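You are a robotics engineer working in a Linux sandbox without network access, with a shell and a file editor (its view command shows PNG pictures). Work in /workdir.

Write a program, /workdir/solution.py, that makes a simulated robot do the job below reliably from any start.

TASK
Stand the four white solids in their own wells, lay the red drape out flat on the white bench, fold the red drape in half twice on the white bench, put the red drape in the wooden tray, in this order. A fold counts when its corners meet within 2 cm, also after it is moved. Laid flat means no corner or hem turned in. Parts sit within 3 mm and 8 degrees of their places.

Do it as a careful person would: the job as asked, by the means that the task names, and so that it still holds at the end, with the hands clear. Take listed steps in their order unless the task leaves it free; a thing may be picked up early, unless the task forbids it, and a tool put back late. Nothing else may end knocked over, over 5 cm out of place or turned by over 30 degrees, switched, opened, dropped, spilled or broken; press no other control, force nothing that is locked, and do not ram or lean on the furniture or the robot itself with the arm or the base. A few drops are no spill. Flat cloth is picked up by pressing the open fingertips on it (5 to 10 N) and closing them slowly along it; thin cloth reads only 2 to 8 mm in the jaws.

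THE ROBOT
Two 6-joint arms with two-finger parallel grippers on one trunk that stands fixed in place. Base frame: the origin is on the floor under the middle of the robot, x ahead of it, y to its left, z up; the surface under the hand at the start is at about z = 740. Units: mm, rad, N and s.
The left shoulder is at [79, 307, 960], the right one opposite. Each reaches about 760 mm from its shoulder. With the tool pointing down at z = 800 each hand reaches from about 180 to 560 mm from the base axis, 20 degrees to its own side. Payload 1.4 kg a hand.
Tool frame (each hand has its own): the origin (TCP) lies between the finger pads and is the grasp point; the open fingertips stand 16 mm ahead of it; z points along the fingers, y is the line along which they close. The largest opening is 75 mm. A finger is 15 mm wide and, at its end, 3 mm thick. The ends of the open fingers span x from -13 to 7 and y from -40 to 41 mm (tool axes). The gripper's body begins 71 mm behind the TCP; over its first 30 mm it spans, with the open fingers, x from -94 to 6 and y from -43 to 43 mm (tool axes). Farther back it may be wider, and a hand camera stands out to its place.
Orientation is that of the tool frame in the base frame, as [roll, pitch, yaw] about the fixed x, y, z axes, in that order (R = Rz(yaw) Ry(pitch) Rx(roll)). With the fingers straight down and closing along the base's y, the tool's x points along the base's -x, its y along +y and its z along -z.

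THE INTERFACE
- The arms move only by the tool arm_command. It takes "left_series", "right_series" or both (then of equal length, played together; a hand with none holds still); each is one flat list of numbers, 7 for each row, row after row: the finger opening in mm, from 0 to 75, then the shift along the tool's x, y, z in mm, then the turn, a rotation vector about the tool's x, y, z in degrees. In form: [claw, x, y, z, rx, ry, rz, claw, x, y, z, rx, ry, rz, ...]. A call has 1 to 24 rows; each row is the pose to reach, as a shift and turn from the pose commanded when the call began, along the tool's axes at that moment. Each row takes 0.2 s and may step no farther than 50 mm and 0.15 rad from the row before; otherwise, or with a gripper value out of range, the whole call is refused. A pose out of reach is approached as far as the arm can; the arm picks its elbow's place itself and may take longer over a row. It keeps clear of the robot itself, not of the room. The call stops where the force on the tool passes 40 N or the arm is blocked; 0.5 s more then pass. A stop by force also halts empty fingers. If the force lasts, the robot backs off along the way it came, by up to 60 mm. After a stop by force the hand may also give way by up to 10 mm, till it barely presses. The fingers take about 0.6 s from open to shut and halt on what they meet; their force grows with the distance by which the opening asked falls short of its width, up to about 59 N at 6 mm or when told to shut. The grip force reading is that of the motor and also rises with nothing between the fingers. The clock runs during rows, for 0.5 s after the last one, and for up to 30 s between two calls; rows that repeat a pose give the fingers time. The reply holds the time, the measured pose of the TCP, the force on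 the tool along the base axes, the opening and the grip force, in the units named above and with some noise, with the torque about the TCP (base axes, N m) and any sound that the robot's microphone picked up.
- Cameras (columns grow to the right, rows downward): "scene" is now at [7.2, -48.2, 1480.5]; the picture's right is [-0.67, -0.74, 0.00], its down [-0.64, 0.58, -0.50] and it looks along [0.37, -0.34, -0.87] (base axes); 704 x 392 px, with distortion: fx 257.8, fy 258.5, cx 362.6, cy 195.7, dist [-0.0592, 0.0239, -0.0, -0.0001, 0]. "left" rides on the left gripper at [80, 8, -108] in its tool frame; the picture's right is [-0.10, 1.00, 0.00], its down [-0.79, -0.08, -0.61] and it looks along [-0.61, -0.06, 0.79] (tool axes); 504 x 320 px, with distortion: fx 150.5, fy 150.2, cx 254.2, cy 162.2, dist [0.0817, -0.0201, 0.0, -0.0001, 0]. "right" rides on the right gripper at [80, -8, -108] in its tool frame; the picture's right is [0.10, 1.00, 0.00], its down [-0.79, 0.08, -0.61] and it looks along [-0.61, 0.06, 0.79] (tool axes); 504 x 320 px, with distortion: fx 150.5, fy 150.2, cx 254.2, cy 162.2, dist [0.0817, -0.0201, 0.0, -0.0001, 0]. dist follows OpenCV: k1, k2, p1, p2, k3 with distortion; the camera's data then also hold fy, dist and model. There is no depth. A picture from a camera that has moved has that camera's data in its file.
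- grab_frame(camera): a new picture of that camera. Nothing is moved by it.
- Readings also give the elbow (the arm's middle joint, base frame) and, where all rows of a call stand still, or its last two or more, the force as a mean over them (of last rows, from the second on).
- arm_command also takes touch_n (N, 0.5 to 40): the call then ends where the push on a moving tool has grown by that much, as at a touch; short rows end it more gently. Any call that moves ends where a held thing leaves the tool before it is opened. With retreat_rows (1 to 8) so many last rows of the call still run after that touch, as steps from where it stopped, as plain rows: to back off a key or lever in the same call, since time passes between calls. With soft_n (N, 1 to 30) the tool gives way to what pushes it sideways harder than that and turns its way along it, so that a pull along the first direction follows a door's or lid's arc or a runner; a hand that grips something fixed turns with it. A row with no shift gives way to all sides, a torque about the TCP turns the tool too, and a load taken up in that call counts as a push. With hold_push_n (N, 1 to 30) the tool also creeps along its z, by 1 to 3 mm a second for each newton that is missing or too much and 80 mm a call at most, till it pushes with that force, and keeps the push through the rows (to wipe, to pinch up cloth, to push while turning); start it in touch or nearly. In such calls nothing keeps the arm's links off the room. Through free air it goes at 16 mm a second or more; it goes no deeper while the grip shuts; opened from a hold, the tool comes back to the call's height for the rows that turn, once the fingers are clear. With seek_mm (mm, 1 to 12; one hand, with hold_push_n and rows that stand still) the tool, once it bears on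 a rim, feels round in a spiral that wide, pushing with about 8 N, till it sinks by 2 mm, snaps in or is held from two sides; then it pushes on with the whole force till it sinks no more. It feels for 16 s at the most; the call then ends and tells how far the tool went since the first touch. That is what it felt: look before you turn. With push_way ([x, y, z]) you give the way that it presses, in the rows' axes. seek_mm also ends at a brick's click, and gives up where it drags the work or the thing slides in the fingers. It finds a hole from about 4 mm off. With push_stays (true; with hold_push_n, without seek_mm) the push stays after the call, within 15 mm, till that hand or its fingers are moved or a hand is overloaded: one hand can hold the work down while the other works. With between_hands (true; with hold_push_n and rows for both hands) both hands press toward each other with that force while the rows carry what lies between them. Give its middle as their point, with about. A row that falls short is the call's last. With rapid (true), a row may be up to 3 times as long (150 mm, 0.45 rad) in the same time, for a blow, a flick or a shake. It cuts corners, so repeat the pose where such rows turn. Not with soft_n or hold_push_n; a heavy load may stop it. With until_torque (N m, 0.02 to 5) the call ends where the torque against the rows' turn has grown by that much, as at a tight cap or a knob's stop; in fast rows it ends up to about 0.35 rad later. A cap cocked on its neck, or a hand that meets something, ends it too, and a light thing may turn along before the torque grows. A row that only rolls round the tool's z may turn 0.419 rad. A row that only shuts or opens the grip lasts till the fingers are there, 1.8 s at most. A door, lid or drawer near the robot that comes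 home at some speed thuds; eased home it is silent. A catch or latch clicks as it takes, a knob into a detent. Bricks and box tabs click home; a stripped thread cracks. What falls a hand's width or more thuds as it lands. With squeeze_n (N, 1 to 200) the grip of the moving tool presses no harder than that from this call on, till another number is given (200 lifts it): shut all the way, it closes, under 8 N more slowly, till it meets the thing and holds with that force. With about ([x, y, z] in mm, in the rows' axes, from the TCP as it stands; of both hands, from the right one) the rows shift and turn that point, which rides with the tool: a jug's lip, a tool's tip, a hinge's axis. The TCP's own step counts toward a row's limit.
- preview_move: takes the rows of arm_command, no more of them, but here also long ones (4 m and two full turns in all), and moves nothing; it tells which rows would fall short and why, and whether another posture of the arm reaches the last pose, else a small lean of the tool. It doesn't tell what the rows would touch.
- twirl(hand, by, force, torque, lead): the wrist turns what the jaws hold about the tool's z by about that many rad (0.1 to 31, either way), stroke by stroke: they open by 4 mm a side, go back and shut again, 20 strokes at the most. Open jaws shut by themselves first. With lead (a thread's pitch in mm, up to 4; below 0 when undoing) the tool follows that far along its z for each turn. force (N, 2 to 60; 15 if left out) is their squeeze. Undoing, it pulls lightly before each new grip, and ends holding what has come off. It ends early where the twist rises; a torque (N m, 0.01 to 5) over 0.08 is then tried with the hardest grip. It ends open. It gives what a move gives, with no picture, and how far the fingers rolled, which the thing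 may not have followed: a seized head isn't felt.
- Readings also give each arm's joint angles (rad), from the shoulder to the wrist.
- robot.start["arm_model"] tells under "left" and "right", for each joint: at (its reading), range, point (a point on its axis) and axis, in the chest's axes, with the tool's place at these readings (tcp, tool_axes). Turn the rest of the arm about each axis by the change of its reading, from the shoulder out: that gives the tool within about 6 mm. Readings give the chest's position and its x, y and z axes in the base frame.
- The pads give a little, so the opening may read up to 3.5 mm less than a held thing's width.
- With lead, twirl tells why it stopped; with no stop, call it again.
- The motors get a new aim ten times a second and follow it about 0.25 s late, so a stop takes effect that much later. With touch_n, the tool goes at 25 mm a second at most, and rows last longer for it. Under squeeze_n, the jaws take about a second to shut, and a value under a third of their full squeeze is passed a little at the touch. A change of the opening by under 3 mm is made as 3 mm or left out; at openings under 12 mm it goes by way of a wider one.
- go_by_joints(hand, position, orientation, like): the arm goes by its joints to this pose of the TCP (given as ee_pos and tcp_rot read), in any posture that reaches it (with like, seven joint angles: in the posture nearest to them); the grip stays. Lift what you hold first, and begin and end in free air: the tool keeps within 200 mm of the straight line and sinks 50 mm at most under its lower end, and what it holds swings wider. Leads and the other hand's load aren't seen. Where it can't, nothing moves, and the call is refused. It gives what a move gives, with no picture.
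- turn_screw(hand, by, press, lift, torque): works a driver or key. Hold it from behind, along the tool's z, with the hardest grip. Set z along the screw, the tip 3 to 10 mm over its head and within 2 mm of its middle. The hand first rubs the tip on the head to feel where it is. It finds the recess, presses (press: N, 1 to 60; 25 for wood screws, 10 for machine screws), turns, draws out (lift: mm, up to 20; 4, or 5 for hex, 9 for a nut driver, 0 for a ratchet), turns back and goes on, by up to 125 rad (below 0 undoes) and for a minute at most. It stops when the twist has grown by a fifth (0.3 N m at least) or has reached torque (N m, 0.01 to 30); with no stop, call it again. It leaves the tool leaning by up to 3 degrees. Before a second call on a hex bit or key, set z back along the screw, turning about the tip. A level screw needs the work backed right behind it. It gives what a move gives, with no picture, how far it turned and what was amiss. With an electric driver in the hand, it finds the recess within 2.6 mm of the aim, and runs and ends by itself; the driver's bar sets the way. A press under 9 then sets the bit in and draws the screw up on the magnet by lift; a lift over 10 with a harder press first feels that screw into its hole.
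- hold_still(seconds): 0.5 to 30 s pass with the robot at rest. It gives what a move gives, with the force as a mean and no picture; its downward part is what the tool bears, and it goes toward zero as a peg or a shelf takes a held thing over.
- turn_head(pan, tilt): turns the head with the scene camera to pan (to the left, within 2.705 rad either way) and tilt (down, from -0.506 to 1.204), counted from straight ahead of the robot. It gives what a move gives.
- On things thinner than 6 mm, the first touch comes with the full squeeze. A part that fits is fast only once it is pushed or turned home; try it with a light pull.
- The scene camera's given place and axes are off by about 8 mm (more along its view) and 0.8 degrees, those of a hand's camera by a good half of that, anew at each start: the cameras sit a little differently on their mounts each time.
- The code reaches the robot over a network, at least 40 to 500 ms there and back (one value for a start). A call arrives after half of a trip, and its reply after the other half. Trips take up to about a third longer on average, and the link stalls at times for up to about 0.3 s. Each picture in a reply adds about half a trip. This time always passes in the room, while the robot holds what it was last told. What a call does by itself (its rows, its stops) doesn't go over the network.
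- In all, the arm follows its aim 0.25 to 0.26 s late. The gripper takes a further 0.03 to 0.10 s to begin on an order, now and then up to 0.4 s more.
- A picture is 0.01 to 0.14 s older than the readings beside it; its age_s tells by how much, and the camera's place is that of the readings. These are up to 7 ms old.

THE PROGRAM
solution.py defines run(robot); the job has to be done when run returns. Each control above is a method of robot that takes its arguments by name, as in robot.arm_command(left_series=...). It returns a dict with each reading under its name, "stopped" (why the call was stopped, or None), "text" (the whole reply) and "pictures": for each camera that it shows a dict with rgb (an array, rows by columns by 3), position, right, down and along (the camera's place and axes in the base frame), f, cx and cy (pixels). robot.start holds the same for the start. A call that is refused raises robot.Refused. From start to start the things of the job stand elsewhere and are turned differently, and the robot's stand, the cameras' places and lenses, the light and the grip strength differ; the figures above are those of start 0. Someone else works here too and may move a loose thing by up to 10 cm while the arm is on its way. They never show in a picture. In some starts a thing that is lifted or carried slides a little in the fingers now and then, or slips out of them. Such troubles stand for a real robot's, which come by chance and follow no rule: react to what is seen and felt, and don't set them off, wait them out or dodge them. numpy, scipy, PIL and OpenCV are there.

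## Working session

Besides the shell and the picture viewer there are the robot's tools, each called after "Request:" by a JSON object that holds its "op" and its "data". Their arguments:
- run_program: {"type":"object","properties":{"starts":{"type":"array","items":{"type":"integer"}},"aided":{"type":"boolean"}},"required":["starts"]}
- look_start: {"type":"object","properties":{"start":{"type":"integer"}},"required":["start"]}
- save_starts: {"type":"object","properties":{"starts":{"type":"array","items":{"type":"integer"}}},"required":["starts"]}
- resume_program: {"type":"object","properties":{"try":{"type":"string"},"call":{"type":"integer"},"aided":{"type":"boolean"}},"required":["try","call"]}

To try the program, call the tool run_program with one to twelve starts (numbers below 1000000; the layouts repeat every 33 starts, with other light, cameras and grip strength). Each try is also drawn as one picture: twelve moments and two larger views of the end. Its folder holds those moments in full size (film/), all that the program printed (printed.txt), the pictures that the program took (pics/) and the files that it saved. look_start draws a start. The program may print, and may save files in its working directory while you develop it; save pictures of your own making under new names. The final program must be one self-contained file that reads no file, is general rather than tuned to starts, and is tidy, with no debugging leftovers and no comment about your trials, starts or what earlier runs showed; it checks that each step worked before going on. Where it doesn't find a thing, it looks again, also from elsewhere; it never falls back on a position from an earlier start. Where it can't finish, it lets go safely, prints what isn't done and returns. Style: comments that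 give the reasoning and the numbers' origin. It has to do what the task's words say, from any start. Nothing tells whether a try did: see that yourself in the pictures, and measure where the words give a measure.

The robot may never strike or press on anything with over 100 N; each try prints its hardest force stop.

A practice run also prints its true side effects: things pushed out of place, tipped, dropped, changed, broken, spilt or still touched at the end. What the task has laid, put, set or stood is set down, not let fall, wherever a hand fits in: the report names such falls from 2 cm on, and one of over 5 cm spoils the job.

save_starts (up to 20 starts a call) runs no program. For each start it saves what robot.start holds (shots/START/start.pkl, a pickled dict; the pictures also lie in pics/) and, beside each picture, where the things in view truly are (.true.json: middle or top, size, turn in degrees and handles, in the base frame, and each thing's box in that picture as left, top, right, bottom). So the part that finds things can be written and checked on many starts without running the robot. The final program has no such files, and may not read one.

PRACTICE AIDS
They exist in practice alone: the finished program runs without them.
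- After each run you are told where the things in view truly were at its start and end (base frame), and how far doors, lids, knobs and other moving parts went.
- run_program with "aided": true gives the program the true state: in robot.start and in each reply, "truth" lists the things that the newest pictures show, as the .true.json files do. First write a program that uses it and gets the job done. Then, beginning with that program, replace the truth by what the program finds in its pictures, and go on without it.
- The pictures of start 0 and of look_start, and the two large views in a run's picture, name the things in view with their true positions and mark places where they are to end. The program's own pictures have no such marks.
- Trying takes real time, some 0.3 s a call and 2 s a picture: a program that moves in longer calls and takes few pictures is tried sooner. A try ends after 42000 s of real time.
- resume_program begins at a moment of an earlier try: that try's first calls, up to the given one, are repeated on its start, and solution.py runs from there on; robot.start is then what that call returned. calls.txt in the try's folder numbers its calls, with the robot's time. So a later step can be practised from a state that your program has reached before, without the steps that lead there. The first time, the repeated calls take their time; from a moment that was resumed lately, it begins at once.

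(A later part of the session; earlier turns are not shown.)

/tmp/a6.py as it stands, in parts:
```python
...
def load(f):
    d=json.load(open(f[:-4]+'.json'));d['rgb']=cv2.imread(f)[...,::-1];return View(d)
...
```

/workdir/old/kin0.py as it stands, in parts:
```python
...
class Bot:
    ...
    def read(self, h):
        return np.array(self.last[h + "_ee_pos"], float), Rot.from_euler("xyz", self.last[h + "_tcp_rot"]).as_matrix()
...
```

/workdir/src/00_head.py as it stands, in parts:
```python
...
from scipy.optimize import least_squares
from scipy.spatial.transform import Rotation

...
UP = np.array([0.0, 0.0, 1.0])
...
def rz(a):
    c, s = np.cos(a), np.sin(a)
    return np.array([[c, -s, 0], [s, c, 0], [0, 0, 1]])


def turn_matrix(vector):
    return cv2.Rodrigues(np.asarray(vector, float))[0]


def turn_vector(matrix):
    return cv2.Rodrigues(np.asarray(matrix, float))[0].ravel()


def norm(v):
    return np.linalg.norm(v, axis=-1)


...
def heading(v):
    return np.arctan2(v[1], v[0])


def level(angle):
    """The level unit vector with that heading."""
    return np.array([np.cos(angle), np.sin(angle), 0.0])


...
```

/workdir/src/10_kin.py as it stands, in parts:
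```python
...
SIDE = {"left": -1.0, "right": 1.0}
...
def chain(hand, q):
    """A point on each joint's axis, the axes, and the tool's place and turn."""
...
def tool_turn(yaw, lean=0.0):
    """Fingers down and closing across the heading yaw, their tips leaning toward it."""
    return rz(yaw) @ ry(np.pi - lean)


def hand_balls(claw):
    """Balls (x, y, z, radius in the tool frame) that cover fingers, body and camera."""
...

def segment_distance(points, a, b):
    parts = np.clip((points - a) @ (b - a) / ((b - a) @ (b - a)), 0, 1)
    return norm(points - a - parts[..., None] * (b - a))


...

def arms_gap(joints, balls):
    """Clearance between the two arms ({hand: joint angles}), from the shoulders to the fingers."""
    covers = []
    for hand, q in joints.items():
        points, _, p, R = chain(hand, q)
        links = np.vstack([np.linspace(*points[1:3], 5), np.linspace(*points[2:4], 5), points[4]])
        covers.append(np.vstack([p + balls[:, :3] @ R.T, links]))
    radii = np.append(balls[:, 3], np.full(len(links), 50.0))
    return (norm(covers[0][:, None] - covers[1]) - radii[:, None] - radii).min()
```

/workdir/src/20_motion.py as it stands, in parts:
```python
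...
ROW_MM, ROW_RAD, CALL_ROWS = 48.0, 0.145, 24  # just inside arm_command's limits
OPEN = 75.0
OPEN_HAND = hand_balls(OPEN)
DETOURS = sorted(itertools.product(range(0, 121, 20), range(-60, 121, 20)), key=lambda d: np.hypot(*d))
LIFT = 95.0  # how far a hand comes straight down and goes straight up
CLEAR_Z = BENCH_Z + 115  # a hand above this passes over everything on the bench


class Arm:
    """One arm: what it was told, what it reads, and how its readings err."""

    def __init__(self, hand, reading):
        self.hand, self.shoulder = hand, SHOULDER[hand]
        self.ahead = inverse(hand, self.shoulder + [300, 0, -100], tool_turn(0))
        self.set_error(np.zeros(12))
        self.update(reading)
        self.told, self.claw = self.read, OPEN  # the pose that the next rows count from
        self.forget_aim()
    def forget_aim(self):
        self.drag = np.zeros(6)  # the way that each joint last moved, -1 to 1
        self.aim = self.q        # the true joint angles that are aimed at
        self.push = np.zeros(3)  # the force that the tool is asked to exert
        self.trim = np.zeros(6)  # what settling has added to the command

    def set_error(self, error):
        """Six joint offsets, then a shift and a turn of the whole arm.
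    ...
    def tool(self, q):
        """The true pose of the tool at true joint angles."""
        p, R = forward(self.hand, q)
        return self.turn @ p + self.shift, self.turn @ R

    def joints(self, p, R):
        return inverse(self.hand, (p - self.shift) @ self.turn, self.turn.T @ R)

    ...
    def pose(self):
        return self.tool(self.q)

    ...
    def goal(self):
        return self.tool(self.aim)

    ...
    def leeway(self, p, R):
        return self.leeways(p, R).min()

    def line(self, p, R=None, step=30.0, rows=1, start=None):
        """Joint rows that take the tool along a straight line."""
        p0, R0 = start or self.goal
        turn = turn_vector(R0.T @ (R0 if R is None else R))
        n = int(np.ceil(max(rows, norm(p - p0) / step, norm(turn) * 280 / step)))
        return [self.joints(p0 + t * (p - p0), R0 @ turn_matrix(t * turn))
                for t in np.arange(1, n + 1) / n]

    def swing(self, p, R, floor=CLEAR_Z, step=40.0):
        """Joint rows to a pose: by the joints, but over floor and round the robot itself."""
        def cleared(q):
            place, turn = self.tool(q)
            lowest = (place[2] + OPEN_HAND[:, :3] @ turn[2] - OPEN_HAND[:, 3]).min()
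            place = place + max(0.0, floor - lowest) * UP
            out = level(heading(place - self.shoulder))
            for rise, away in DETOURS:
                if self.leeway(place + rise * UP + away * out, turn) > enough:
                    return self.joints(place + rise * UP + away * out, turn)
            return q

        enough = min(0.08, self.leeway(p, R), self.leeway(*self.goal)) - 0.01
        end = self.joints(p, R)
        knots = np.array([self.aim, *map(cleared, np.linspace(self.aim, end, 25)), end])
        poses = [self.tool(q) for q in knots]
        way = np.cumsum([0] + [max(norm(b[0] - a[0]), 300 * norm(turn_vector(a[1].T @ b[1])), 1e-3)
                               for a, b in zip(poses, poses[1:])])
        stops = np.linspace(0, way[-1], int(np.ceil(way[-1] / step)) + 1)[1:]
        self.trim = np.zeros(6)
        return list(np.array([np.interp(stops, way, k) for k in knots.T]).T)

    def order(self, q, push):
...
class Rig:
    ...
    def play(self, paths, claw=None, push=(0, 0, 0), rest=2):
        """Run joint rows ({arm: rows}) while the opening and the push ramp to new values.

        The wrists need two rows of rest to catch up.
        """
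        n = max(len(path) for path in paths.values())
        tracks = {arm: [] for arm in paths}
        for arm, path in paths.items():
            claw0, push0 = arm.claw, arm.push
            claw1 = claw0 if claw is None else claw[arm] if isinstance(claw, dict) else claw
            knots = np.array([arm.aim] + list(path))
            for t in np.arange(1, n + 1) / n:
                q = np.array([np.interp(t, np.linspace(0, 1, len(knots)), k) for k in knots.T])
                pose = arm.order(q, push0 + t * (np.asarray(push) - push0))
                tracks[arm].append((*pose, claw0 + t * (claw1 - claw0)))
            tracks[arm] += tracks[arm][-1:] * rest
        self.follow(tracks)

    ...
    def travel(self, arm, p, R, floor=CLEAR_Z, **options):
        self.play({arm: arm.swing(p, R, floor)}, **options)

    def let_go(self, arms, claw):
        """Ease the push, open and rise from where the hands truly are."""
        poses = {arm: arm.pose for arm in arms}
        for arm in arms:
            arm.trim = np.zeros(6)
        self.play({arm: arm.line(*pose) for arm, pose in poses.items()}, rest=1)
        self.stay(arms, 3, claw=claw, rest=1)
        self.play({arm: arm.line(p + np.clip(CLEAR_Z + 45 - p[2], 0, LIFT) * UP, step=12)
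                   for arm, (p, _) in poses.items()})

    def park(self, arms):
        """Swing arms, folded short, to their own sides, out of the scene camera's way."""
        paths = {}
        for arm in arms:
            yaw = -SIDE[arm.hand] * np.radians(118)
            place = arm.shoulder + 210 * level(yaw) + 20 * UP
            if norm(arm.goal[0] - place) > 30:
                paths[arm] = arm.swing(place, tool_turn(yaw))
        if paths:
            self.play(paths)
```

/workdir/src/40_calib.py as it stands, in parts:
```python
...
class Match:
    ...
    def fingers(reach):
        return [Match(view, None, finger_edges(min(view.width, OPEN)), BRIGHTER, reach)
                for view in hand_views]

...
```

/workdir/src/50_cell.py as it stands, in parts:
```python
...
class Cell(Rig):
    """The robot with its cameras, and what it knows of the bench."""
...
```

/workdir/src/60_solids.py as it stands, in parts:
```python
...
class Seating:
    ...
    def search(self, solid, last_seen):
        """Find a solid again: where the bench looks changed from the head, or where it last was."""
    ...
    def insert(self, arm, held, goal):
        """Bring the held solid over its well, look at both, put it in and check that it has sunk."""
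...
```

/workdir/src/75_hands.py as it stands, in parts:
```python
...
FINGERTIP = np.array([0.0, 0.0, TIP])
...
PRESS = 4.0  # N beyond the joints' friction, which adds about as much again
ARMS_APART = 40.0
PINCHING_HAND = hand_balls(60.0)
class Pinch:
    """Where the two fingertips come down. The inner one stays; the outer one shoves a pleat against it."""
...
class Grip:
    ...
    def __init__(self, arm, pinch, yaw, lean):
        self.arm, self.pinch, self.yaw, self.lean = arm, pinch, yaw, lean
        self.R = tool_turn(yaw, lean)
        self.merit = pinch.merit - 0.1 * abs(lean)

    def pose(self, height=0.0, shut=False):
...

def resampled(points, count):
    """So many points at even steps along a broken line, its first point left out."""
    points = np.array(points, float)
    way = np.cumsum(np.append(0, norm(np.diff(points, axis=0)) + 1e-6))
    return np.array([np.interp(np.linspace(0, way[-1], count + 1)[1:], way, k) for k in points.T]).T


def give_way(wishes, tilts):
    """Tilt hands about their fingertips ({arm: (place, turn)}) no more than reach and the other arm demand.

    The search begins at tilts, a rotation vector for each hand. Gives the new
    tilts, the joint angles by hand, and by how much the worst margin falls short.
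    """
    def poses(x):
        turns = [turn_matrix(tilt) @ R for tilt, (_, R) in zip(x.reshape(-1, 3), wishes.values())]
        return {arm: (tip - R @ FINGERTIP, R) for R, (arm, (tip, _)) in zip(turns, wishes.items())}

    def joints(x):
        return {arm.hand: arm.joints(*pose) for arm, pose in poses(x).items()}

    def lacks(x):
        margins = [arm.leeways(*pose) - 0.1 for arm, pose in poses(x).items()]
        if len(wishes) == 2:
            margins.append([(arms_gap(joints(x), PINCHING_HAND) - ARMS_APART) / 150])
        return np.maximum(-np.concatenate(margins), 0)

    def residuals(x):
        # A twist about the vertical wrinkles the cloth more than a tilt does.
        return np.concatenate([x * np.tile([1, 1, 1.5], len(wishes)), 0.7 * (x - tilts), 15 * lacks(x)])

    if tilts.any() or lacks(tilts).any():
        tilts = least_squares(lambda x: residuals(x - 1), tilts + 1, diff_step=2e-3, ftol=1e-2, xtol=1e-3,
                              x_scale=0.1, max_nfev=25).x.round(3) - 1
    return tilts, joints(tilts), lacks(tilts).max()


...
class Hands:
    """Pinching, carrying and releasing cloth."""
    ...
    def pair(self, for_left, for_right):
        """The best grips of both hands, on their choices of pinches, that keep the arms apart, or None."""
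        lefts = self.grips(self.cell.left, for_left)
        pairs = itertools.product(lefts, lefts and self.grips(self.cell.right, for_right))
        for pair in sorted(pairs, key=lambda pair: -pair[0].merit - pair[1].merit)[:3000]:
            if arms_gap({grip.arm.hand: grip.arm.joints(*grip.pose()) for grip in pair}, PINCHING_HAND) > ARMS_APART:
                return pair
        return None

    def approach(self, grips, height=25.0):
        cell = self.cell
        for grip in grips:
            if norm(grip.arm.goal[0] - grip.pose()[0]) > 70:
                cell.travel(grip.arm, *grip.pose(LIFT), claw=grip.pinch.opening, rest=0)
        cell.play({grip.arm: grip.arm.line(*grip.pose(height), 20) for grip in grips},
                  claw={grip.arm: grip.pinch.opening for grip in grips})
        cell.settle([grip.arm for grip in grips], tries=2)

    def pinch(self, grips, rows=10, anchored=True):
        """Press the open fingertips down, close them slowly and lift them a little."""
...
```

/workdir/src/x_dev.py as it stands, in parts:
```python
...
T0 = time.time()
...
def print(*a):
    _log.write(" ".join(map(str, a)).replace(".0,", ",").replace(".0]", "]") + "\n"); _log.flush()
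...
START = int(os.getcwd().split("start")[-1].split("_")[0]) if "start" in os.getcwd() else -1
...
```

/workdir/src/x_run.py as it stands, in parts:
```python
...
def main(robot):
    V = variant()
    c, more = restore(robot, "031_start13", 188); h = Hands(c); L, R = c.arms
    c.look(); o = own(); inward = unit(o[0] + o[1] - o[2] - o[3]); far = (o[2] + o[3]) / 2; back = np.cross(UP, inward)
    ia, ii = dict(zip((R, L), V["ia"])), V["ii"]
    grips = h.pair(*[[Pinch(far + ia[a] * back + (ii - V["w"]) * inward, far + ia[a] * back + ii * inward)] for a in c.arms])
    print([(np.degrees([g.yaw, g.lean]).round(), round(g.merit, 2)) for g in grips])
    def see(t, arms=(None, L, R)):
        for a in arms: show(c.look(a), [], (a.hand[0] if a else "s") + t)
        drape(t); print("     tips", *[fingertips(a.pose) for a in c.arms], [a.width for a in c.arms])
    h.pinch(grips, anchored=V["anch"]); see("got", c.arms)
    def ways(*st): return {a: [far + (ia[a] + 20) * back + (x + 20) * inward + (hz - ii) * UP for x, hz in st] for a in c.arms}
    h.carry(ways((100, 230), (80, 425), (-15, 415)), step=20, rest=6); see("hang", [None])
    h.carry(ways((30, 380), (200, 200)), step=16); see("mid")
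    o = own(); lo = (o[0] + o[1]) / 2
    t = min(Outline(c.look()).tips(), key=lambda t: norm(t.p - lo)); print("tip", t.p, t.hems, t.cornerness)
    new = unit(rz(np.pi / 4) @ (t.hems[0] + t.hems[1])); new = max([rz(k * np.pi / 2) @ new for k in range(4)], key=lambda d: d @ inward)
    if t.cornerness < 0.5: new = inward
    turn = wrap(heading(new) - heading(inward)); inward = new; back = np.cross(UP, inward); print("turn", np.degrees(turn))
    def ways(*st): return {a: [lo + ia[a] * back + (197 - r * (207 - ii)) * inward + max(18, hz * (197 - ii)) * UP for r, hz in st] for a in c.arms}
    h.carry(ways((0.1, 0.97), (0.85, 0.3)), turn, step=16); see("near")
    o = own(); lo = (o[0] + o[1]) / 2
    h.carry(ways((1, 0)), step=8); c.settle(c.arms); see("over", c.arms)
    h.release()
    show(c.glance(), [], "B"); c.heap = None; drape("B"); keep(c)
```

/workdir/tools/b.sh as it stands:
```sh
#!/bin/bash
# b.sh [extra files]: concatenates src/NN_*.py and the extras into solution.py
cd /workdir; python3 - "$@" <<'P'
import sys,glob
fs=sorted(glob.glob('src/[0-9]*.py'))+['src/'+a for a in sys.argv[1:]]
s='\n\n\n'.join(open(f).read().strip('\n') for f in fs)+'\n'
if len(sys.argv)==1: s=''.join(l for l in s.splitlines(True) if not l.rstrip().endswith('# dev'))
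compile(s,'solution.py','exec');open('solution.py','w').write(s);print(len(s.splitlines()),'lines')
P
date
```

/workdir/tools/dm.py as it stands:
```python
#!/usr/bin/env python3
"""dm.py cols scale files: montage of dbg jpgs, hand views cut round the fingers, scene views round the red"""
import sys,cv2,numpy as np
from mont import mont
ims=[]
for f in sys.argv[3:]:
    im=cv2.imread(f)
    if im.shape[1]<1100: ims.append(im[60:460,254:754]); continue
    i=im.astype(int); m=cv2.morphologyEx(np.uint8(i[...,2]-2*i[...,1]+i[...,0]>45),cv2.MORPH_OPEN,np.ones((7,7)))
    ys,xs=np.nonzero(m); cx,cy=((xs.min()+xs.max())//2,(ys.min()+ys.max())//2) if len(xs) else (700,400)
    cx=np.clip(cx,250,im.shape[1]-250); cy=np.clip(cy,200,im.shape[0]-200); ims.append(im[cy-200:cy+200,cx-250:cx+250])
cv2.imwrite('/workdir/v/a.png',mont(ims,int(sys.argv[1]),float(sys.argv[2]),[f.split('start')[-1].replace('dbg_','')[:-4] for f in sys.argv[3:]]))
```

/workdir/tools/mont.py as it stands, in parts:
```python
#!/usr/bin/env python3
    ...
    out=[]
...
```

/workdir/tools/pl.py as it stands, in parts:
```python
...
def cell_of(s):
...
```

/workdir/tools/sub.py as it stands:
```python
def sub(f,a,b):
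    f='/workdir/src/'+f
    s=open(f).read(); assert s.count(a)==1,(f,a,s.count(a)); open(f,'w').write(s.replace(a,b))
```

```bash
cd /workdir && cp /tmp/pl.py tools/pl.py && cat > /tmp/pairmap.py <<'E'
exec(open('/workdir/tools/pl.py').read().split("if __name__")[0])
c=cell_of(13); c.holder=c.tray=c.board=c.heap=None; c.solids={}; h=Hands(c)
ARMS_APART=30
t0=time.time()
for psi in (-90,-70,-50,-30,-10):
    print('psi',psi)
    for x in (520,440,360,280,220):
        row=[]
        for y in (240,160,80,0,-80,-160,-240):
            al=level(np.radians(psi)); n=np.cross(al,UP); m=np.array([x,y,740.])
            g=h.pair(*[[Pinch(m+s*75*al-28*n,m+s*75*al+28*n)] for s in (-1,1)])
            row.append('%4.1f %3d%s%3d%s'%(g[0].merit+g[1].merit,np.degrees(g[0].lean),'f '[level(g[0].yaw)@al>0 and 1 or 0],np.degrees(g[1].lean),'f '[level(g[1].yaw)@al<0 and 1 or 0]) if g else '      -      ')
        print(x,'|'.join(row))
print(time.time()-t0)
E
OMP_NUM_THREADS=1 python3 /tmp/pairmap.py
```

```text
psi -90
520       -      | 0.8   0  45 | 0.8   0  35 | 0.8  14  25 | 0.8  29   5 | 0.8  45   0 |      -      
440  0.8   0  40 | 0.8   0  35 | 0.8   0  35 | 0.8   0  35 | 0.8   5  29 | 0.8  29   5 | 0.8  40   0 
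360  0.8   0  35 | 0.8   0  35 | 0.8   0  35 | 0.8   0  35 | 0.8   0  35 | 0.8   5  29 | 0.8  35   0 
280  0.8 -20f 14 | 0.8   0  35 | 0.8  35   0 | 0.8   0  35 | 0.8   0  35 | 0.8   0  35 | 0.8  14 -20f
220  0.2  20  20 |      -      |      -      |      -      |      -      |      -      | 0.2  20  20 
psi -70
520       -      |      -      |      -      |      -      | 0.8  29   5 | 0.8  29   5 | 0.8  45   0f
440       -      | 0.8   0  45 | 0.8   0  35 | 0.8   0  35 | 0.8   0  35 | 0.8  14 -20f| 0.8  29 -10f
360  0.8   0  35 | 0.8   0  35 | 0.8   0  35 | 0.8  35   0 | 0.8   0  35 | 0.8   5 -29f| 0.8  20 -20f
280  0.8   0  35 | 0.8   0  35 | 0.8   0  35 | 0.8   0  35 | 0.8   0  35 | 0.8   0 -35f| 0.8  10 -25f
220       -      |      -      |      -      |      -      |      -      |      -      |      -      
psi -50
520       -      |      -      |      -      |      -      | 0.8  40  -5 | 0.6  45 -10 |      -      
440       -      |      -      |      -      | 0.8  29   5 | 0.8  25 -14f| 0.8  25 -14f| 0.8  29 -10f
360       -      |      -      | 0.8   0  35 | 0.8   0 -35f| 0.8   0 -35f| 0.8   5 -29f| 0.8  20 -20f
280  0.5 -10  45 | 0.5 -10  45 | 0.5 -10  45 | 0.5 -10  45 | 0.4 -10 -45f|      -      |      -      
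220       -      |      -      |      -      |      -      |      -      |      -      |      -      
psi -30
520       -      |      -      |      -      |      -      |      -      |      -      |      -      
440       -      |      -      |      -      | 0.7  45 -10 | 0.8  45   0f| 0.8  40  -5f| 0.8  40  -5f
360       -      |      -      | 0.2  25  14 |      -      |      -      |      -      | 0.4  25 -14f
280       -      |      -      |      -      |      -      |      -      |      -      |      -      
220       -      |      -      |      -      |      -      |      -      |      -      |      -      
psi -10
520       -      |      -      |      -      |      -      |      -      |      -      |      -      
440       -      |      -      |      -      |      -      |      -      | 0.8  45   0f| 0.8  45   0f
360       -      |      -      |      -      |      -      |      -      |      -      |      -      
280       -      |      -      |      -      |      -      |      -      |      -      |      -      
220       -      |      -      |      -      |      -      |      -      |      -      |      -      
5.713698625564575
```

```bash
cd /workdir
python3 - <<'E'
import sys; sys.path.insert(0,'tools')
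from sub import sub
sub('x_run.py','''[[Pinch(far + ia[a] * back + (ii - V["w"]) * inward, far + ia[a] * back + ii * inward)] for a in c.arms]''',
 '''[[Pinch(far + ia[a] * back + ii * inward - V["w"] * rz(k) @ inward, far + ia[a] * back + ii * inward, -abs(k) * (0.2 if a is R else 0.8)) for k in np.radians([-40, -30, -20, -10, 0, 10, 20, 30, 40])] for a in c.arms]''')
sub('75_hands.py','ARMS_APART = 40.0','ARMS_APART = 35.0')
sub('75_hands.py','[:3000]','[:8000]')
E
cat > /tmp/variants <<'E'
ia=(22, 162), ii=32, w=60, anch=True
E
tools/b.sh x_dev.py x_run.py
```

```text
2067 lines
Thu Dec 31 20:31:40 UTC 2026
```

Request:
{"op": "resume_program", "data": {"try": "031_start13", "call": 188, "aided": true}}

```text
start 13: the program ran to its end; ended at 437 s after 6 calls; force stops 0; side effects: drape tray was pushed out of place; picture: runs/034_start13/film.png
truly, at the start (base frame, mm): wooden holder middle [520.0, 469.0, 752.0], turned -16.0 degrees; white cube middle [220.0, 420.0, 770.0], turned -90.0 degrees; white cylinder middle [300.0, 421.0, 783.0], turned -90.0 degrees; white six-sided prism middle [321.0, 556.0, 776.0], turned -94.0 degrees; white ball middle [219.0, 504.0, 774.0], turned -90.0 degrees; red drape middle [450.0, 168.0, 758.0], its own corners [[489.0, 214.0, 741.0], [359.0, 281.0, 741.0], [456.0, 122.0, 743.0], [552.0, 99.0, 741.0]], 24% lying open; drape tray top [337.0, -213.0, 745.0], turned -81.0 degrees; parts board middle [259.0, 462.0, 747.0], turned -90.0 degrees; wooden tray middle [337.0, -213.0, 754.0], turned -81.0 degrees
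truly, at the end (base frame, mm): wooden holder middle [520.0, 469.0, 752.0], turned -16.0 degrees; white cube middle [220.0, 420.0, 770.0], turned -90.0 degrees; white cylinder middle [300.0, 421.0, 783.0], turned -90.0 degrees; white six-sided prism middle [321.0, 556.0, 776.0], turned -94.0 degrees; white ball middle [219.0, 504.0, 774.0], turned -90.0 degrees; red drape middle [401.0, 128.0, 742.0], its own corners [[477.0, 321.0, 747.0], [489.0, 327.0, 741.0], [502.0, -63.0, 741.0], [489.0, -53.0, 750.0]], 50% lying open; white bench top [496.0, 140.0, 740.0], turned 90.0 degrees; wooden tray middle [339.0, -268.0, 754.0], turned -81.0 degrees
```

```bash
cd /workdir && d=$(ls -d runs/* | tail -1); echo $d; cat $d/log.txt; python3 tools/dm.py 5 0.75 $d/dbg*.jpg
```

```text
runs/034_start13
VARIANT ia=(22, 162), ii=32, w=60, anch=True
[(array([-168.,  -25.]), np.float64(0.07)), (array([42.,  5.]), np.float64(0.3))]
  ! right hand out of reach, approached as far as the arm can: row 4 (row 4: the arm would meet the other arm; short by 22.0 mm and 0.035 rad) [60.9]
Traceback (most recent call last):
  File "solution.py", line 2015, in run
    try: main(Spy(robot))
         ~~~~^^^^^^^^^^^^
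  File "solution.py", line 2053, in main
    h.pinch(grips, anchored=V["anch"]); see("got", c.arms)
    ~~~~~~~^^^^^^^^^^^^^^^^^^^^^^^^^^^
  File "solution.py", line 1809, in pinch
    self.approach(grips)
    ~~~~~~~~~~~~~^^^^^^^
  File "solution.py", line 1801, in approach
    cell.travel(grip.arm, *grip.pose(LIFT), claw=grip.pinch.opening, rest=0)
    ~~~~~~~~~~~^^^^^^^^^^^^^^^^^^^^^^^^^^^^^^^^^^^^^^^^^^^^^^^^^^^^^^^^^^^^^
  File "solution.py", line 427, in travel
    self.play({arm: arm.swing(p, R, floor)}, **options)
    ~~~~~~~~~^^^^^^^^^^^^^^^^^^^^^^^^^^^^^^^^^^^^^^^^^^
  File "solution.py", line 363, in play
    self.follow(tracks)
    ~~~~~~~~~~~^^^^^^^^
  File "solution.py", line 395, in follow
    raise Stopped(trouble)
<run_path>.Stopped: right hand out of reach, approached as far as the arm can: row 4 (row 4: the arm would meet the other arm; short by 22.0 mm and 0.035 rad)

real 14
[ WARN:0@0.008] global loadsave.cpp:275 findDecoder imread_('runs/034_start13/dbg*.jpg'): can't open/read file: check file path/integrity
Traceback (most recent call last):
  File "/workdir/tools/dm.py", line 8, in <module>
    if im.shape[1]<1100: ims.append(im[60:460,254:754]); continue
       ^^^^^^^^
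AttributeError: 'NoneType' object has no attribute 'shape'
```

```bash
cd /workdir && python3 - <<'E'
import sys; sys.path.insert(0,'tools')
from sub import sub
sub('20_motion.py','''            knots = np.array([arm.aim] + list(path))
            for t in np.arange(1, n + 1) / n:
                q = np.array([np.interp(t, np.linspace(0, 1, len(knots)), k) for k in knots.T])
''','''            for t, q in zip(np.arange(1, n + 1) / n, spread_over([arm.aim, *path], n)):
''')
sub('20_motion.py','''        stops = np.linspace(0, way[-1], int(np.ceil(way[-1] / step)) + 1)[1:]
        self.trim = np.zeros(6)
        return list(np.array([np.interp(stops, way, k) for k in knots.T]).T)
''','''        self.trim = np.zeros(6)
        return spread_over(knots, int(np.ceil(way[-1] / step)), way)
''')
sub('20_motion.py','''class Arm:
''','''def spread_over(knots, count, way=None):
    """So many even steps through knots that lie so far along a way; the first knot is left out."""
    way = np.arange(len(knots)) if way is None else way
    return np.array([np.interp(np.linspace(0, way[-1], count + 1)[1:], way, k) for k in np.transpose(knots)]).T


class Arm:
''')
sub('20_motion.py','''    def let_go(self''','''    def travel_all(self, poses, **options):
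        """Swing arms to poses ({arm: pose}) together, bowing outward as far as keeps them apart."""
        paths = {arm: arm.swing(*pose) for arm, pose in poses.items()}
        if len(paths) == 2:
            n = max(8, *map(len, paths.values()))
            bow = np.outer(np.minimum(1, 2 * np.sin(np.linspace(0, np.pi, n + 1)[1:])), [-1, 0, 0, 0, 0, 0])
            choices = []
            for aside in (0.0, 0.15, 0.3, 0.5, 0.7):
                rows = [spread_over([arm.aim, *paths[arm]], n) + aside * bow for arm in self.arms]
                gap = min(arms_gap(*joints) for joints in list(zip(*rows))[:-1])
                choices.append((min(gap, ARMS_APART) - 10 * aside, rows))
            paths = dict(zip(self.arms, max(choices, key=first)[1]))
        if paths:
            self.play(paths, **options)

    def let_go(self''')
sub('20_motion.py','''        paths = {}
        for arm in arms:
            yaw''','''        poses = {}
        for arm in arms:
            yaw''')
sub('20_motion.py','''                paths[arm] = arm.swing(place, tool_turn(yaw))
        if paths:
            self.play(paths)''','''                poses[arm] = place, tool_turn(yaw)
        self.travel_all(poses)''')
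sub('20_motion.py','''OPEN = 75.0
OPEN_HAND = hand_balls(OPEN)
''','''ARMS_APART = 35.0  # the robot itself halts the arms at an arms_gap of about 15
''')
sub('10_kin.py','''def segment_distance''','''OPEN = 75.0
OPEN_HAND = hand_balls(OPEN)


def segment_distance''')
s=open('src/10_kin.py').read()
s=s[:s.index('def arms_gap')]+'''def arms_gap(left, right):
    """Clearance between the arms at these joint angles, from the shoulders to the fingers."""
    covers = []
    for hand, q in zip(SIDE, (left, right)):
        points, _, p, R = chain(hand, q)
        links = np.vstack([np.linspace(*points[1:3], 5), np.linspace(*points[2:4], 5), points[4]])
        covers.append(np.vstack([p + OPEN_HAND[:, :3] @ R.T, links]))
    radii = np.append(OPEN_HAND[:, 3], np.full(len(links), 50.0))
    return (cdist(*covers) - radii[:, None] - radii).min()
'''
open('src/10_kin.py','w').write(s)
sub('00_head.py','from scipy.spatial.transform','from scipy.spatial.distance import cdist\nfrom scipy.spatial.transform')
sub('75_hands.py','''ARMS_APART = 35.0
PINCHING_HAND = hand_balls(60.0)
''','')
sub('75_hands.py','arms_gap(joints(x), PINCHING_HAND)','arms_gap(**joints(x))')
sub('75_hands.py','arms_gap({grip.arm.hand: grip.arm.joints(*grip.pose()) for grip in pair}, PINCHING_HAND)','arms_gap(pair[0].q, pair[1].q)')
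sub('75_hands.py','''        self.merit = pinch.merit - 0.1 * abs(lean)
''','''        self.merit = pinch.merit - 0.3 * lean ** 2
        self.q = arm.joints(*self.pose())
''')
sub('75_hands.py','''        for grip in grips:
            if norm(grip.arm.goal[0] - grip.pose()[0]) > 70:
                cell.travel(grip.arm, *grip.pose(LIFT), claw=grip.pinch.opening, rest=0)
        cell.play({grip.arm: grip.arm.line(*grip.pose(height), 20) for grip in grips},
                  claw={grip.arm: grip.pinch.opening for grip in grips})
''','''        openings = {grip.arm: grip.pinch.opening for grip in grips}
        cell.travel_all({grip.arm: grip.pose(LIFT) for grip in grips if abs(grip.arm.aim - grip.q).max() > 0.4},
                        claw=openings, rest=0)
        cell.play({grip.arm: grip.arm.line(*grip.pose(height), 20) for grip in grips}, claw=openings)
''')
s=open('src/75_hands.py').read()
a=s.index('def resampled'); b=s.index('def give_way')
s=s[:a]+'''def resampled(points, count):
    """So many points at even steps along a broken line, its first point left out."""
    return spread_over(points, count, np.cumsum(np.append(0, norm(np.diff(points, axis=0)) + 1e-6)))


'''+s[b:]
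open('src/75_hands.py','w').write(s)
E
cat > /tmp/variants <<'E'
ia=(22, 162), ii=32, w=60, anch=True
E
tools/b.sh x_dev.py x_run.py
```

```text
2084 lines
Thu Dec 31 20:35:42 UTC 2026
```

Request:
{"op": "resume_program", "data": {"try": "031_start13", "call": 188, "aided": true}}

```text
start 13: the program ran to its end; ended at 432 s after 5 calls; force stops 0; side effects: drape tray was pushed out of place; picture: runs/035_start13/film.png
truly, at the start (base frame, mm): wooden holder middle [520.0, 469.0, 752.0], turned -16.0 degrees; white cube middle [220.0, 420.0, 770.0], turned -90.0 degrees; white cylinder middle [300.0, 421.0, 783.0], turned -90.0 degrees; white six-sided prism middle [321.0, 556.0, 776.0], turned -94.0 degrees; white ball middle [219.0, 504.0, 774.0], turned -90.0 degrees; red drape middle [450.0, 168.0, 758.0], its own corners [[489.0, 214.0, 741.0], [359.0, 281.0, 741.0], [456.0, 122.0, 743.0], [552.0, 99.0, 741.0]], 24% lying open; drape tray top [337.0, -213.0, 745.0], turned -81.0 degrees; parts board middle [259.0, 462.0, 747.0], turned -90.0 degrees; wooden tray middle [337.0, -213.0, 754.0], turned -81.0 degrees
truly, at the end (base frame, mm): wooden holder middle [520.0, 469.0, 752.0], turned -16.0 degrees; white cube middle [220.0, 420.0, 770.0], turned -90.0 degrees; white cylinder middle [300.0, 421.0, 783.0], turned -90.0 degrees; white six-sided prism middle [321.0, 556.0, 776.0], turned -94.0 degrees; white ball middle [219.0, 504.0, 774.0], turned -90.0 degrees; red drape middle [401.0, 128.0, 742.0], its own corners [[477.0, 321.0, 747.0], [489.0, 327.0, 741.0], [502.0, -63.0, 741.0], [489.0, -53.0, 750.0]], 50% lying open; white bench top [496.0, 140.0, 740.0], turned 90.0 degrees; drape tray top [339.0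, -268.0, 745.0], turned -81.0 degrees; wooden tray middle [339.0, -268.0, 754.0], turned -81.0 degrees
```

```bash
cd /workdir && d=$(ls -d runs/* | tail -1); echo $d; cat $d/log.txt; python3 tools/dm.py 5 0.75 $d/dbg*.jpg
```

```text
runs/035_start13
VARIANT ia=(22, 162), ii=32, w=60, anch=True
[(array([-168.,  -25.]), np.float64(0.06)), (array([42.,  5.]), np.float64(0.3))]
  ! right hand out of reach, approached as far as the arm can: row 20 (row 20: the arm would meet the other arm; short by 20.0 mm and 0.035 rad) [60.5, 60.9]
Traceback (most recent call last):
  File "solution.py", line 2032, in run
    try: main(Spy(robot))
         ~~~~^^^^^^^^^^^^
  File "solution.py", line 2070, in main
    h.pinch(grips, anchored=V["anch"]); see("got", c.arms)
    ~~~~~~~^^^^^^^^^^^^^^^^^^^^^^^^^^^
  File "solution.py", line 1826, in pinch
    self.approach(grips)
    ~~~~~~~~~~~~~^^^^^^^
  File "solution.py", line 1818, in approach
    cell.travel_all({grip.arm: grip.pose(LIFT) for grip in grips if abs(grip.arm.aim - grip.q).max() > 0.4},
    ~~~~~~~~~~~~~~~^^^^^^^^^^^^^^^^^^^^^^^^^^^^^^^^^^^^^^^^^^^^^^^^^^^^^^^^^^^^^^^^^^^^^^^^^^^^^^^^^^^^^^^^^
  File "solution.py", line 449, in travel_all
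    self.play(paths, **options)
    ~~~~~~~~~^^^^^^^^^^^^^^^^^^
  File "solution.py", line 370, in play
    self.follow(tracks)
    ~~~~~~~~~~~^^^^^^^^
  File "solution.py", line 402, in follow
    raise Stopped(trouble)
<run_path>.Stopped: right hand out of reach, approached as far as the arm can: row 20 (row 20: the arm would meet the other arm; short by 20.0 mm and 0.035 rad)

real 11
[ WARN:0@0.006] global loadsave.cpp:275 findDecoder imread_('runs/035_start13/dbg*.jpg'): can't open/read file: check file path/integrity
Traceback (most recent call last):
  File "/workdir/tools/dm.py", line 8, in <module>
    if im.shape[1]<1100: ims.append(im[60:460,254:754]); continue
       ^^^^^^^^
AttributeError: 'NoneType' object has no attribute 'shape'
```

```bash
cd /workdir && cp src/x_run.py old/x_fold2.py && cat > src/x_gap.py <<'E'
def main(robot):
    c = Cell(robot); rng = np.random.default_rng(START); out = []
    while len(out) < 150 and time.time() - T0 < 400:
        m = rng.uniform([280, -200, 760], [520, 200, 1100]); al = level(np.radians(-90 + rng.uniform(-80, 80)))
        Rs = [turn_matrix(rng.uniform(-0.45, 0.45, 3) * [1, 1, 0]) @ tool_turn(heading(m - a.shoulder) + rng.uniform(-1.8, 1.8)) for a in c.arms]
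        if rng.random() < 0.6: Rs = [turn_matrix(rng.uniform(0, 0.6) * np.cross(level(heading(m - a.shoulder)), UP)) @ R for a, R in zip(c.arms, Rs)]
        def poses(d): return [(m + s * d / 2 * al - R @ FINGERTIP, R) for s, R in zip((-1, 1), Rs)]
        def gap(d): return arms_gap(*[a.joints(*P) for a, P in zip(c.arms, poses(d))])
        d0 = next((d for d in range(60, 500, 10) if min(gap(d), gap(d + 60)) > 95), None)
        if not d0: continue
        ds = [d0 + 60] + list(d0 - 8 * np.arange(16))
        if min(a.leeway(*P) for d in (ds[0], ds[1], ds[-1]) for a, P in zip(c.arms, poses(d))) < 0.05: continue
        series = {}
        for k, a in enumerate(c.arms):
            p0, R0 = a.told; P = [poses(d)[k] for d in ds]
            P = [a.tool(q) for q in np.linspace(a.aim, a.joints(*P[0]), 4)[1:-1]] + P
            series[a.hand + "_series"] = [float(x) for p, R in P for x in (75, *(R0.T @ (p - p0)), *np.degrees(turn_vector(R0.T @ R)))]
        try: r = robot.preview_move(**series)
        except robot.Refused as e: print("refused", e); continue
        if len(out) < 3: print({k: v for k, v in r.items() if k != "truth"})
        out.append(([[a.joints(*P) for a, P in zip(c.arms, poses(d))] for d in ds], r["text"]))
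    pickle.dump(out, open("gap.pkl", "wb")); print(len(out))
E
tools/b.sh x_dev.py x_gap.py
```

```text
2077 lines
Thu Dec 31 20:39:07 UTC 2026
```

Request:
{"op": "run_program", "data": {"starts": [13], "aided": true}}

```text
start 13: the program ran to its end; ended at 18 s after 150 calls; force stops 0; side effects: none; picture: runs/036_start13/film.png
truly, at the start (base frame, mm): wooden holder middle [520.0, 469.0, 752.0], turned -16.0 degrees; white cube middle [220.0, 420.0, 770.0], turned -90.0 degrees; white cylinder middle [300.0, 421.0, 783.0], turned -90.0 degrees; white six-sided prism middle [321.0, 556.0, 776.0], turned -94.0 degrees; white ball middle [219.0, 504.0, 774.0], turned -90.0 degrees; red drape middle [450.0, 168.0, 758.0], its own corners [[489.0, 214.0, 741.0], [359.0, 281.0, 741.0], [456.0, 122.0, 743.0], [552.0, 99.0, 741.0]], 24% lying open; drape tray top [337.0, -213.0, 745.0], turned -81.0 degrees; parts board middle [259.0, 462.0, 747.0], turned -90.0 degrees; wooden tray middle [337.0, -213.0, 754.0], turned -81.0 degrees
truly, at the end (base frame, mm): wooden holder middle [520.0, 469.0, 752.0], turned -16.0 degrees; white cube middle [220.0, 420.0, 770.0], turned -90.0 degrees; white cylinder middle [300.0, 421.0, 783.0], turned -90.0 degrees; white six-sided prism middle [321.0, 556.0, 776.0], turned -94.0 degrees; white ball middle [219.0, 504.0, 774.0], turned -90.0 degrees; red drape middle [450.0, 168.0, 758.0], its own corners [[489.0, 214.0, 741.0], [359.0, 281.0, 741.0], [456.0, 122.0, 743.0], [552.0, 99.0, 741.0]], 24% lying open; drape tray top [337.0, -213.0, 745.0], turned -81.0 degrees; parts board middle [259.0, 462.0, 747.0], turned -90.0 degrees; wooden tray middle [337.0, -213.0, 754.0], turned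 -81.0 degrees
```

```bash
cd /workdir && d=$(ls -d runs/* | tail -1); echo $d; cut -c1-900 $d/log.txt | tail -8
```

```text
runs/036_start13
{'stopped': None, 'text': 'every row is in reach', 'every row is in reach': '', 'pictures': {}}
{'stopped': None, 'text': 'every row is in reach', 'every row is in reach': '', 'pictures': {}}
{'stopped': None, 'text': 'every row is in reach', 'every row is in reach': '', 'pictures': {}}
150
real 30
```

```bash
cd /workdir && cut -d' ' -f3- runs/036_start13/texts.txt | cut -c1-330 | sort | uniq -c | sort -rn | head -8; tail -3 runs/035_start13/texts.txt | cut -c1-1500
```

```text
    142 {'stopped': None, 'text': 'every row is in reach'}
      1 {'stopped': None, 'text': 'right hand would fall short: row 18 (row 18: the arm would meet the other arm; short by 4.0 mm and 0.0 rad; another posture of the arm reaches the last pose)'}
      1 {'stopped': None, 'text': 'right hand would fall short: row 16 (row 16: the arm would meet the other arm; short by 3.0 mm and 0.0 rad; another posture of the arm reaches the last pose)'}
      1 {'stopped': None, 'text': 'right hand would fall short: row 13 (row 13: the arm would meet the other arm; short by 3.0 mm and 0.0 rad; another posture of the arm reaches the last pose)'}
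      1 {'stopped': None, 'text': 'left hand would fall short: row 18 (row 18: the arm would meet the other arm; short by 4.0 mm and 0.0 rad; no clear posture reaches the last pose from here; it does with the tool turned by [-0.244, -0.052, 0.07] rad about the base axes)'}
      1 {'stopped': None, 'text': 'left hand would fall short: row 18 (row 18: the arm would meet the other arm; short by 4.0 mm and 0.0 rad; no clear posture reaches the last pose from here)'}
      1 {'stopped': None, 'text': 'left hand would fall short: row 15 (row 15: the arm would meet the other arm; short by 3.0 mm and 0.0 rad; no clear posture reaches the last pose from here)'}
      1 {'stopped': None, 'text': 'left hand would fall short: row 14 (row 14: the arm would meet the other arm; short by 4.0 mm and 0.0 rad; no clear posture reaches the last pose from here)'}
191 arm_command {'stopped': None, 'text': "t: 430.0\nleft_ee_pos: [341.2, -53.9, 869.2]\nleft_tcp_rot: [3.072, -0.407, 0.297]\nleft_contact_force: [-1.2, -0.6, 2.7]\nleft_wrist_torque: [0.06, 0.08, 0.07]\nleft_width: 60.5\nleft_gripper_force: 0.0\nleft_joint angles: [1.129, 0.611, 0.0, 1.604, 0.792, 1.96, -1.756]\nleft_elbow: [133.1, 145.1, 1175.9]\nright_ee_pos: [491.9, -86.3, 856.6]\nright_tcp_rot: [-3.131, 0.122, -2.518]\nright_contact_force: [-12.3, -6.2, -2.8]\nright_wrist_torque: [-0.02, -0.05, -0.07]\nright_width: 60.9\nright_gripper_force: 0.0\nright_joint angles: [0.469, 1.009, 0.0, 0.803, 1.208, 1.562, -0.152]\nright_elbow: [276.8, -190.0, 1100.9]\nright hand out of reach, approached as far as the arm can: row 20 (row 20: the arm would meet the other arm; short by 20.0 mm and 0.035 rad)\nleft joints allow a turn about the tool's z of: [0.175, -0.175]\nright joints allow a turn about the tool's z of: [2.269, -1.92]\nthe left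 forearm leant on something, up to 7 N\nchest position: [-0.1, -0.2, 959.9]\nchest axes: [[1.0, 0.0, 0.0001], [0.0, 1.0, 0.0], [-0.0001, 0.0, 1.0]]\nhead pan, tilt: [0.07, 1.119]"}
192 go_by_joints {'stopped': None, 'text': 't: 430.8\nleft_ee_pos: [341.4, -53.7, 869.1]\nleft_tcp_rot: [3.072, -0.407, 0.297]\nleft_contact_force: [0.0, 0.1, 0.3]\nleft_wrist_torque: [-0.03, 0.01, -0.04]\nleft_width: 60.5\nleft_gripper_force: 0.1\nleft_joint angles: [1.129, 0.609, 0.0, 1.604, 0.792, 1.96, -1.758]\nleft_elbow: [133.1, 145.1, 1175.9]\nright_ee_pos: [495.3, -84.1, 860.1]\nright_tcp_rot: [-3.129, 0.136, -2.517]\nright_contact_force: [-7.9, -4.4, 0.5]\nright_wrist_torque: [-0.03, -0.05, -0.04]\nright_width: 60.9\nright_gripper_force: 0.1\nright_joint angles: [0.471, 1.012, 0.0, 0.782, 1.211, 1.562, -0.152]\nright_elbow: [277.1, -188.9, 1100.2]\nchest position: [-0.0, -0.2, 959.9]\nchest axes: [[1.0, 0.0, 0.0], [0.0, 1.0, 0.0], [0.0, 0.0, 1.0]]\nhead pan, tilt: [0.07, 1.117]'}
193 go_by_joints {'stopped': None, 'text': 't: 431.6\nleft_ee_pos: [341.5, -53.5, 869.1]\nleft_tcp_rot: [3.072, -0.407, 0.297]\nleft_contact_force: [0.0, 0.1, -0.7]\nleft_wrist_torque: [0.01, -0.01, 0.01]\nleft_width: 60.5\nleft_gripper_force: 0.1\nleft_joint angles: [1.129, 0.609, 0.0, 1.604, 0.792, 1.96, -1.758]\nleft_elbow: [133.1, 145.1, 1175.9]\nright_ee_pos: [496.0, -84.5, 861.1]\nright_tcp_rot: [-3.129, 0.138, -2.519]\nright_contact_force: [0.0, 0.6, -0.4]\nright_wrist_torque: [-0.02, -0.01, -0.03]\nright_width: 60.9\nright_gripper_force: 0.0\nright_joint angles: [0.469, 1.012, 0.0, 0.778, 1.213, 1.562, -0.152]\nright_elbow: [278.2, -190.0, 1099.9]\nchest position: [-0.0, -0.2, 959.9]\nchest axes: [[1.0, 0.0, 0.0], [0.0, 1.0, 0.0], [0.0, 0.0, 1.0]]\nhead pan, tilt: [0.07, 1.117]'}
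```

```bash
cd /workdir && cat > /tmp/gap.py <<'E'
exec(open('/workdir/tools/lib.py').read())
D=pickle.load(open('runs/036_start13/gap.pkl','rb'))
free=[]
for qs,t in D:
    m=re.search(r'row (\d+): the arm would meet',t); g=[arms_gap(*q) for q in qs]
    if m: print(int(m[1]),np.round(g[int(m[1])-3]))
    else: free.append(min(g))
print(np.sort(np.round(free)))
ql=np.array([1.129,0.611,1.604,0.792,1.96,-1.756]);qr=np.array([0.469,1.009,0.803,1.208,1.562,-0.152]);print(arms_gap(ql,qr))
for h,q in (('left',ql),('right',qr)):
    P,_,p,R=chain(h,q); print(P,p,(P-p)@R, p+OPEN_HAND[-3:,:3]@R.T)
E
python3 /tmp/gap.py; ls runs/035_start13/film | tail -1; python3 tools/mont.py v/a.png 1 1 runs/035_start13/film/11*
```

```text
13 30.0
18 -9.0
16 15.0
14 27.0
18 5.0
15 20.0
14 24.0
18 -9.0
[-21. -20. -20. -19. -19. -18. -17. -16. -16. -16. -16. -15. -15. -15. -15. -15. -15. -15. -15. -14. -14. -14. -14. -14. -13. -13. -13. -13. -13. -13. -13. -13. -12.
 -12. -12. -12. -12. -12. -12. -12. -12. -11. -11. -11. -11. -10. -10. -10. -10.  -9.  -9.  -9.  -9.  -9.  -9.  -9.  -9.  -8.  -8.  -8.  -8.  -8.  -8.  -8.  -7.  -7.
  -7.  -7.  -7.  -7.  -7.  -7.  -7.  -7.  -6.  -5.  -5.  -5.  -4.  -4.  -4.  -4.  -4.  -4.  -4.  -3.  -3.  -2.  -2.  -2.  -2.  -2.  -2.  -2.  -1.  -1.  -1.  -1.  -1.
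  -1.  -0.  -0.   0.  -0.   1.   2.   2.   2.   2.   2.   2.   3.   4.   4.   4.   5.   5.   6.   6.   7.   7.   7.   8.   8.   9.   9.  10.  11.  11.  11.  11.  11.
  13.  13.  14.  17.  20.  20.  22.  25.  36.  40.]
35.11343895871315
[[  60.    300.    960.  ]
 [  68.55  281.92  960.  ]
 [ 133.31  145.01 1176.24]
 [ 232.47  -64.65 1077.07]
 [ 236.72  -73.63 1003.74]
 [ 236.72  -73.63 1003.74]] [341.25 -53.47 868.62] [[-115.98 -409.19 -177.51]
 [-113.34 -389.52 -175.03]
 [  -8.02 -227.04 -354.48]
 [ -16.4    -5.17 -234.77]
 [ -44.     -0.   -166.3 ]
 [ -44.     -0.   -166.3 ]] [[ 325.87  -48.77 1006.2 ]
 [ 371.84  -35.69 1011.51]
 [ 243.17  -72.81  988.8 ]]
[[  60.   -300.    960.  ]
 [  77.84 -290.96  960.  ]
 [ 277.14 -189.97 1100.63]
 [ 502.14  -75.96 1100.37]
 [ 510.15  -71.91 1026.92]
 [ 510.15  -71.91 1026.92]] [491.99 -86.94 856.52] [[ 459.17   77.03 -161.08]
 [ 439.55   74.   -158.66]
 [ 203.32   38.82 -271.15]
 [ -44.1     0.64 -240.3 ]
 [ -44.      0.   -166.3 ]
 [ -44.      0.   -166.3 ]] [[ 444.35 -119.51  982.45]
 [ 408.7  -145.24  962.98]
 [ 511.85  -70.88 1010.74]]
11_432s.png
```

View /workdir/v/a.png

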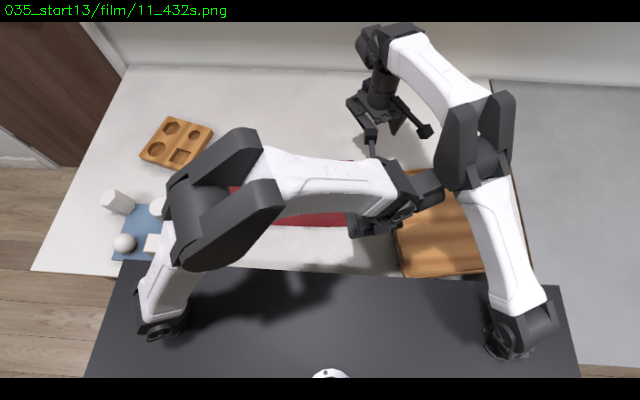

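```bash
cd /workdir && sed -i 's/len(out) < 150/len(out) < 900/; s/d0 - 8 \* np.arange(16)/d0 - 20 - 9 * np.arange(21)/; s/if len(out) < 3: print.*/pass/; s/\[280, -200, 760\], \[520, 200, 1100\]/[250, -260, 760], [520, 260, 1100]/' src/x_gap.py && tools/b.sh x_dev.py x_gap.py
```

```text
2077 lines
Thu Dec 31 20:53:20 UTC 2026
```

Request:
{"op": "run_program", "data": {"starts": [13], "aided": true}}

```text
start 13: the program ran to its end; ended at 129 s after 900 calls; force stops 0; side effects: none; picture: runs/037_start13/film.png
truly, at the start (base frame, mm): wooden holder middle [520.0, 469.0, 752.0], turned -16.0 degrees; white cube middle [220.0, 420.0, 770.0], turned -90.0 degrees; white cylinder middle [300.0, 421.0, 783.0], turned -90.0 degrees; white six-sided prism middle [321.0, 556.0, 776.0], turned -94.0 degrees; white ball middle [219.0, 504.0, 774.0], turned -90.0 degrees; red drape middle [450.0, 168.0, 758.0], its own corners [[489.0, 214.0, 741.0], [359.0, 281.0, 741.0], [456.0, 122.0, 743.0], [552.0, 99.0, 741.0]], 24% lying open; drape tray top [337.0, -213.0, 745.0], turned -81.0 degrees; parts board middle [259.0, 462.0, 747.0], turned -90.0 degrees; wooden tray middle [337.0, -213.0, 754.0], turned -81.0 degrees
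truly, at the end (base frame, mm): wooden holder middle [520.0, 469.0, 752.0], turned -16.0 degrees; white cube middle [220.0, 420.0, 770.0], turned -90.0 degrees; white cylinder middle [300.0, 421.0, 783.0], turned -90.0 degrees; white six-sided prism middle [321.0, 556.0, 776.0], turned -94.0 degrees; white ball middle [219.0, 504.0, 774.0], turned -90.0 degrees; red drape middle [450.0, 168.0, 758.0], its own corners [[489.0, 214.0, 741.0], [359.0, 281.0, 741.0], [456.0, 122.0, 743.0], [552.0, 99.0, 741.0]], 24% lying open; drape tray top [337.0, -213.0, 745.0], turned -81.0 degrees; parts board middle [259.0, 462.0, 747.0], turned -90.0 degrees; wooden tray middle [337.0, -213.0, 754.0], turned -81.0 degrees
```

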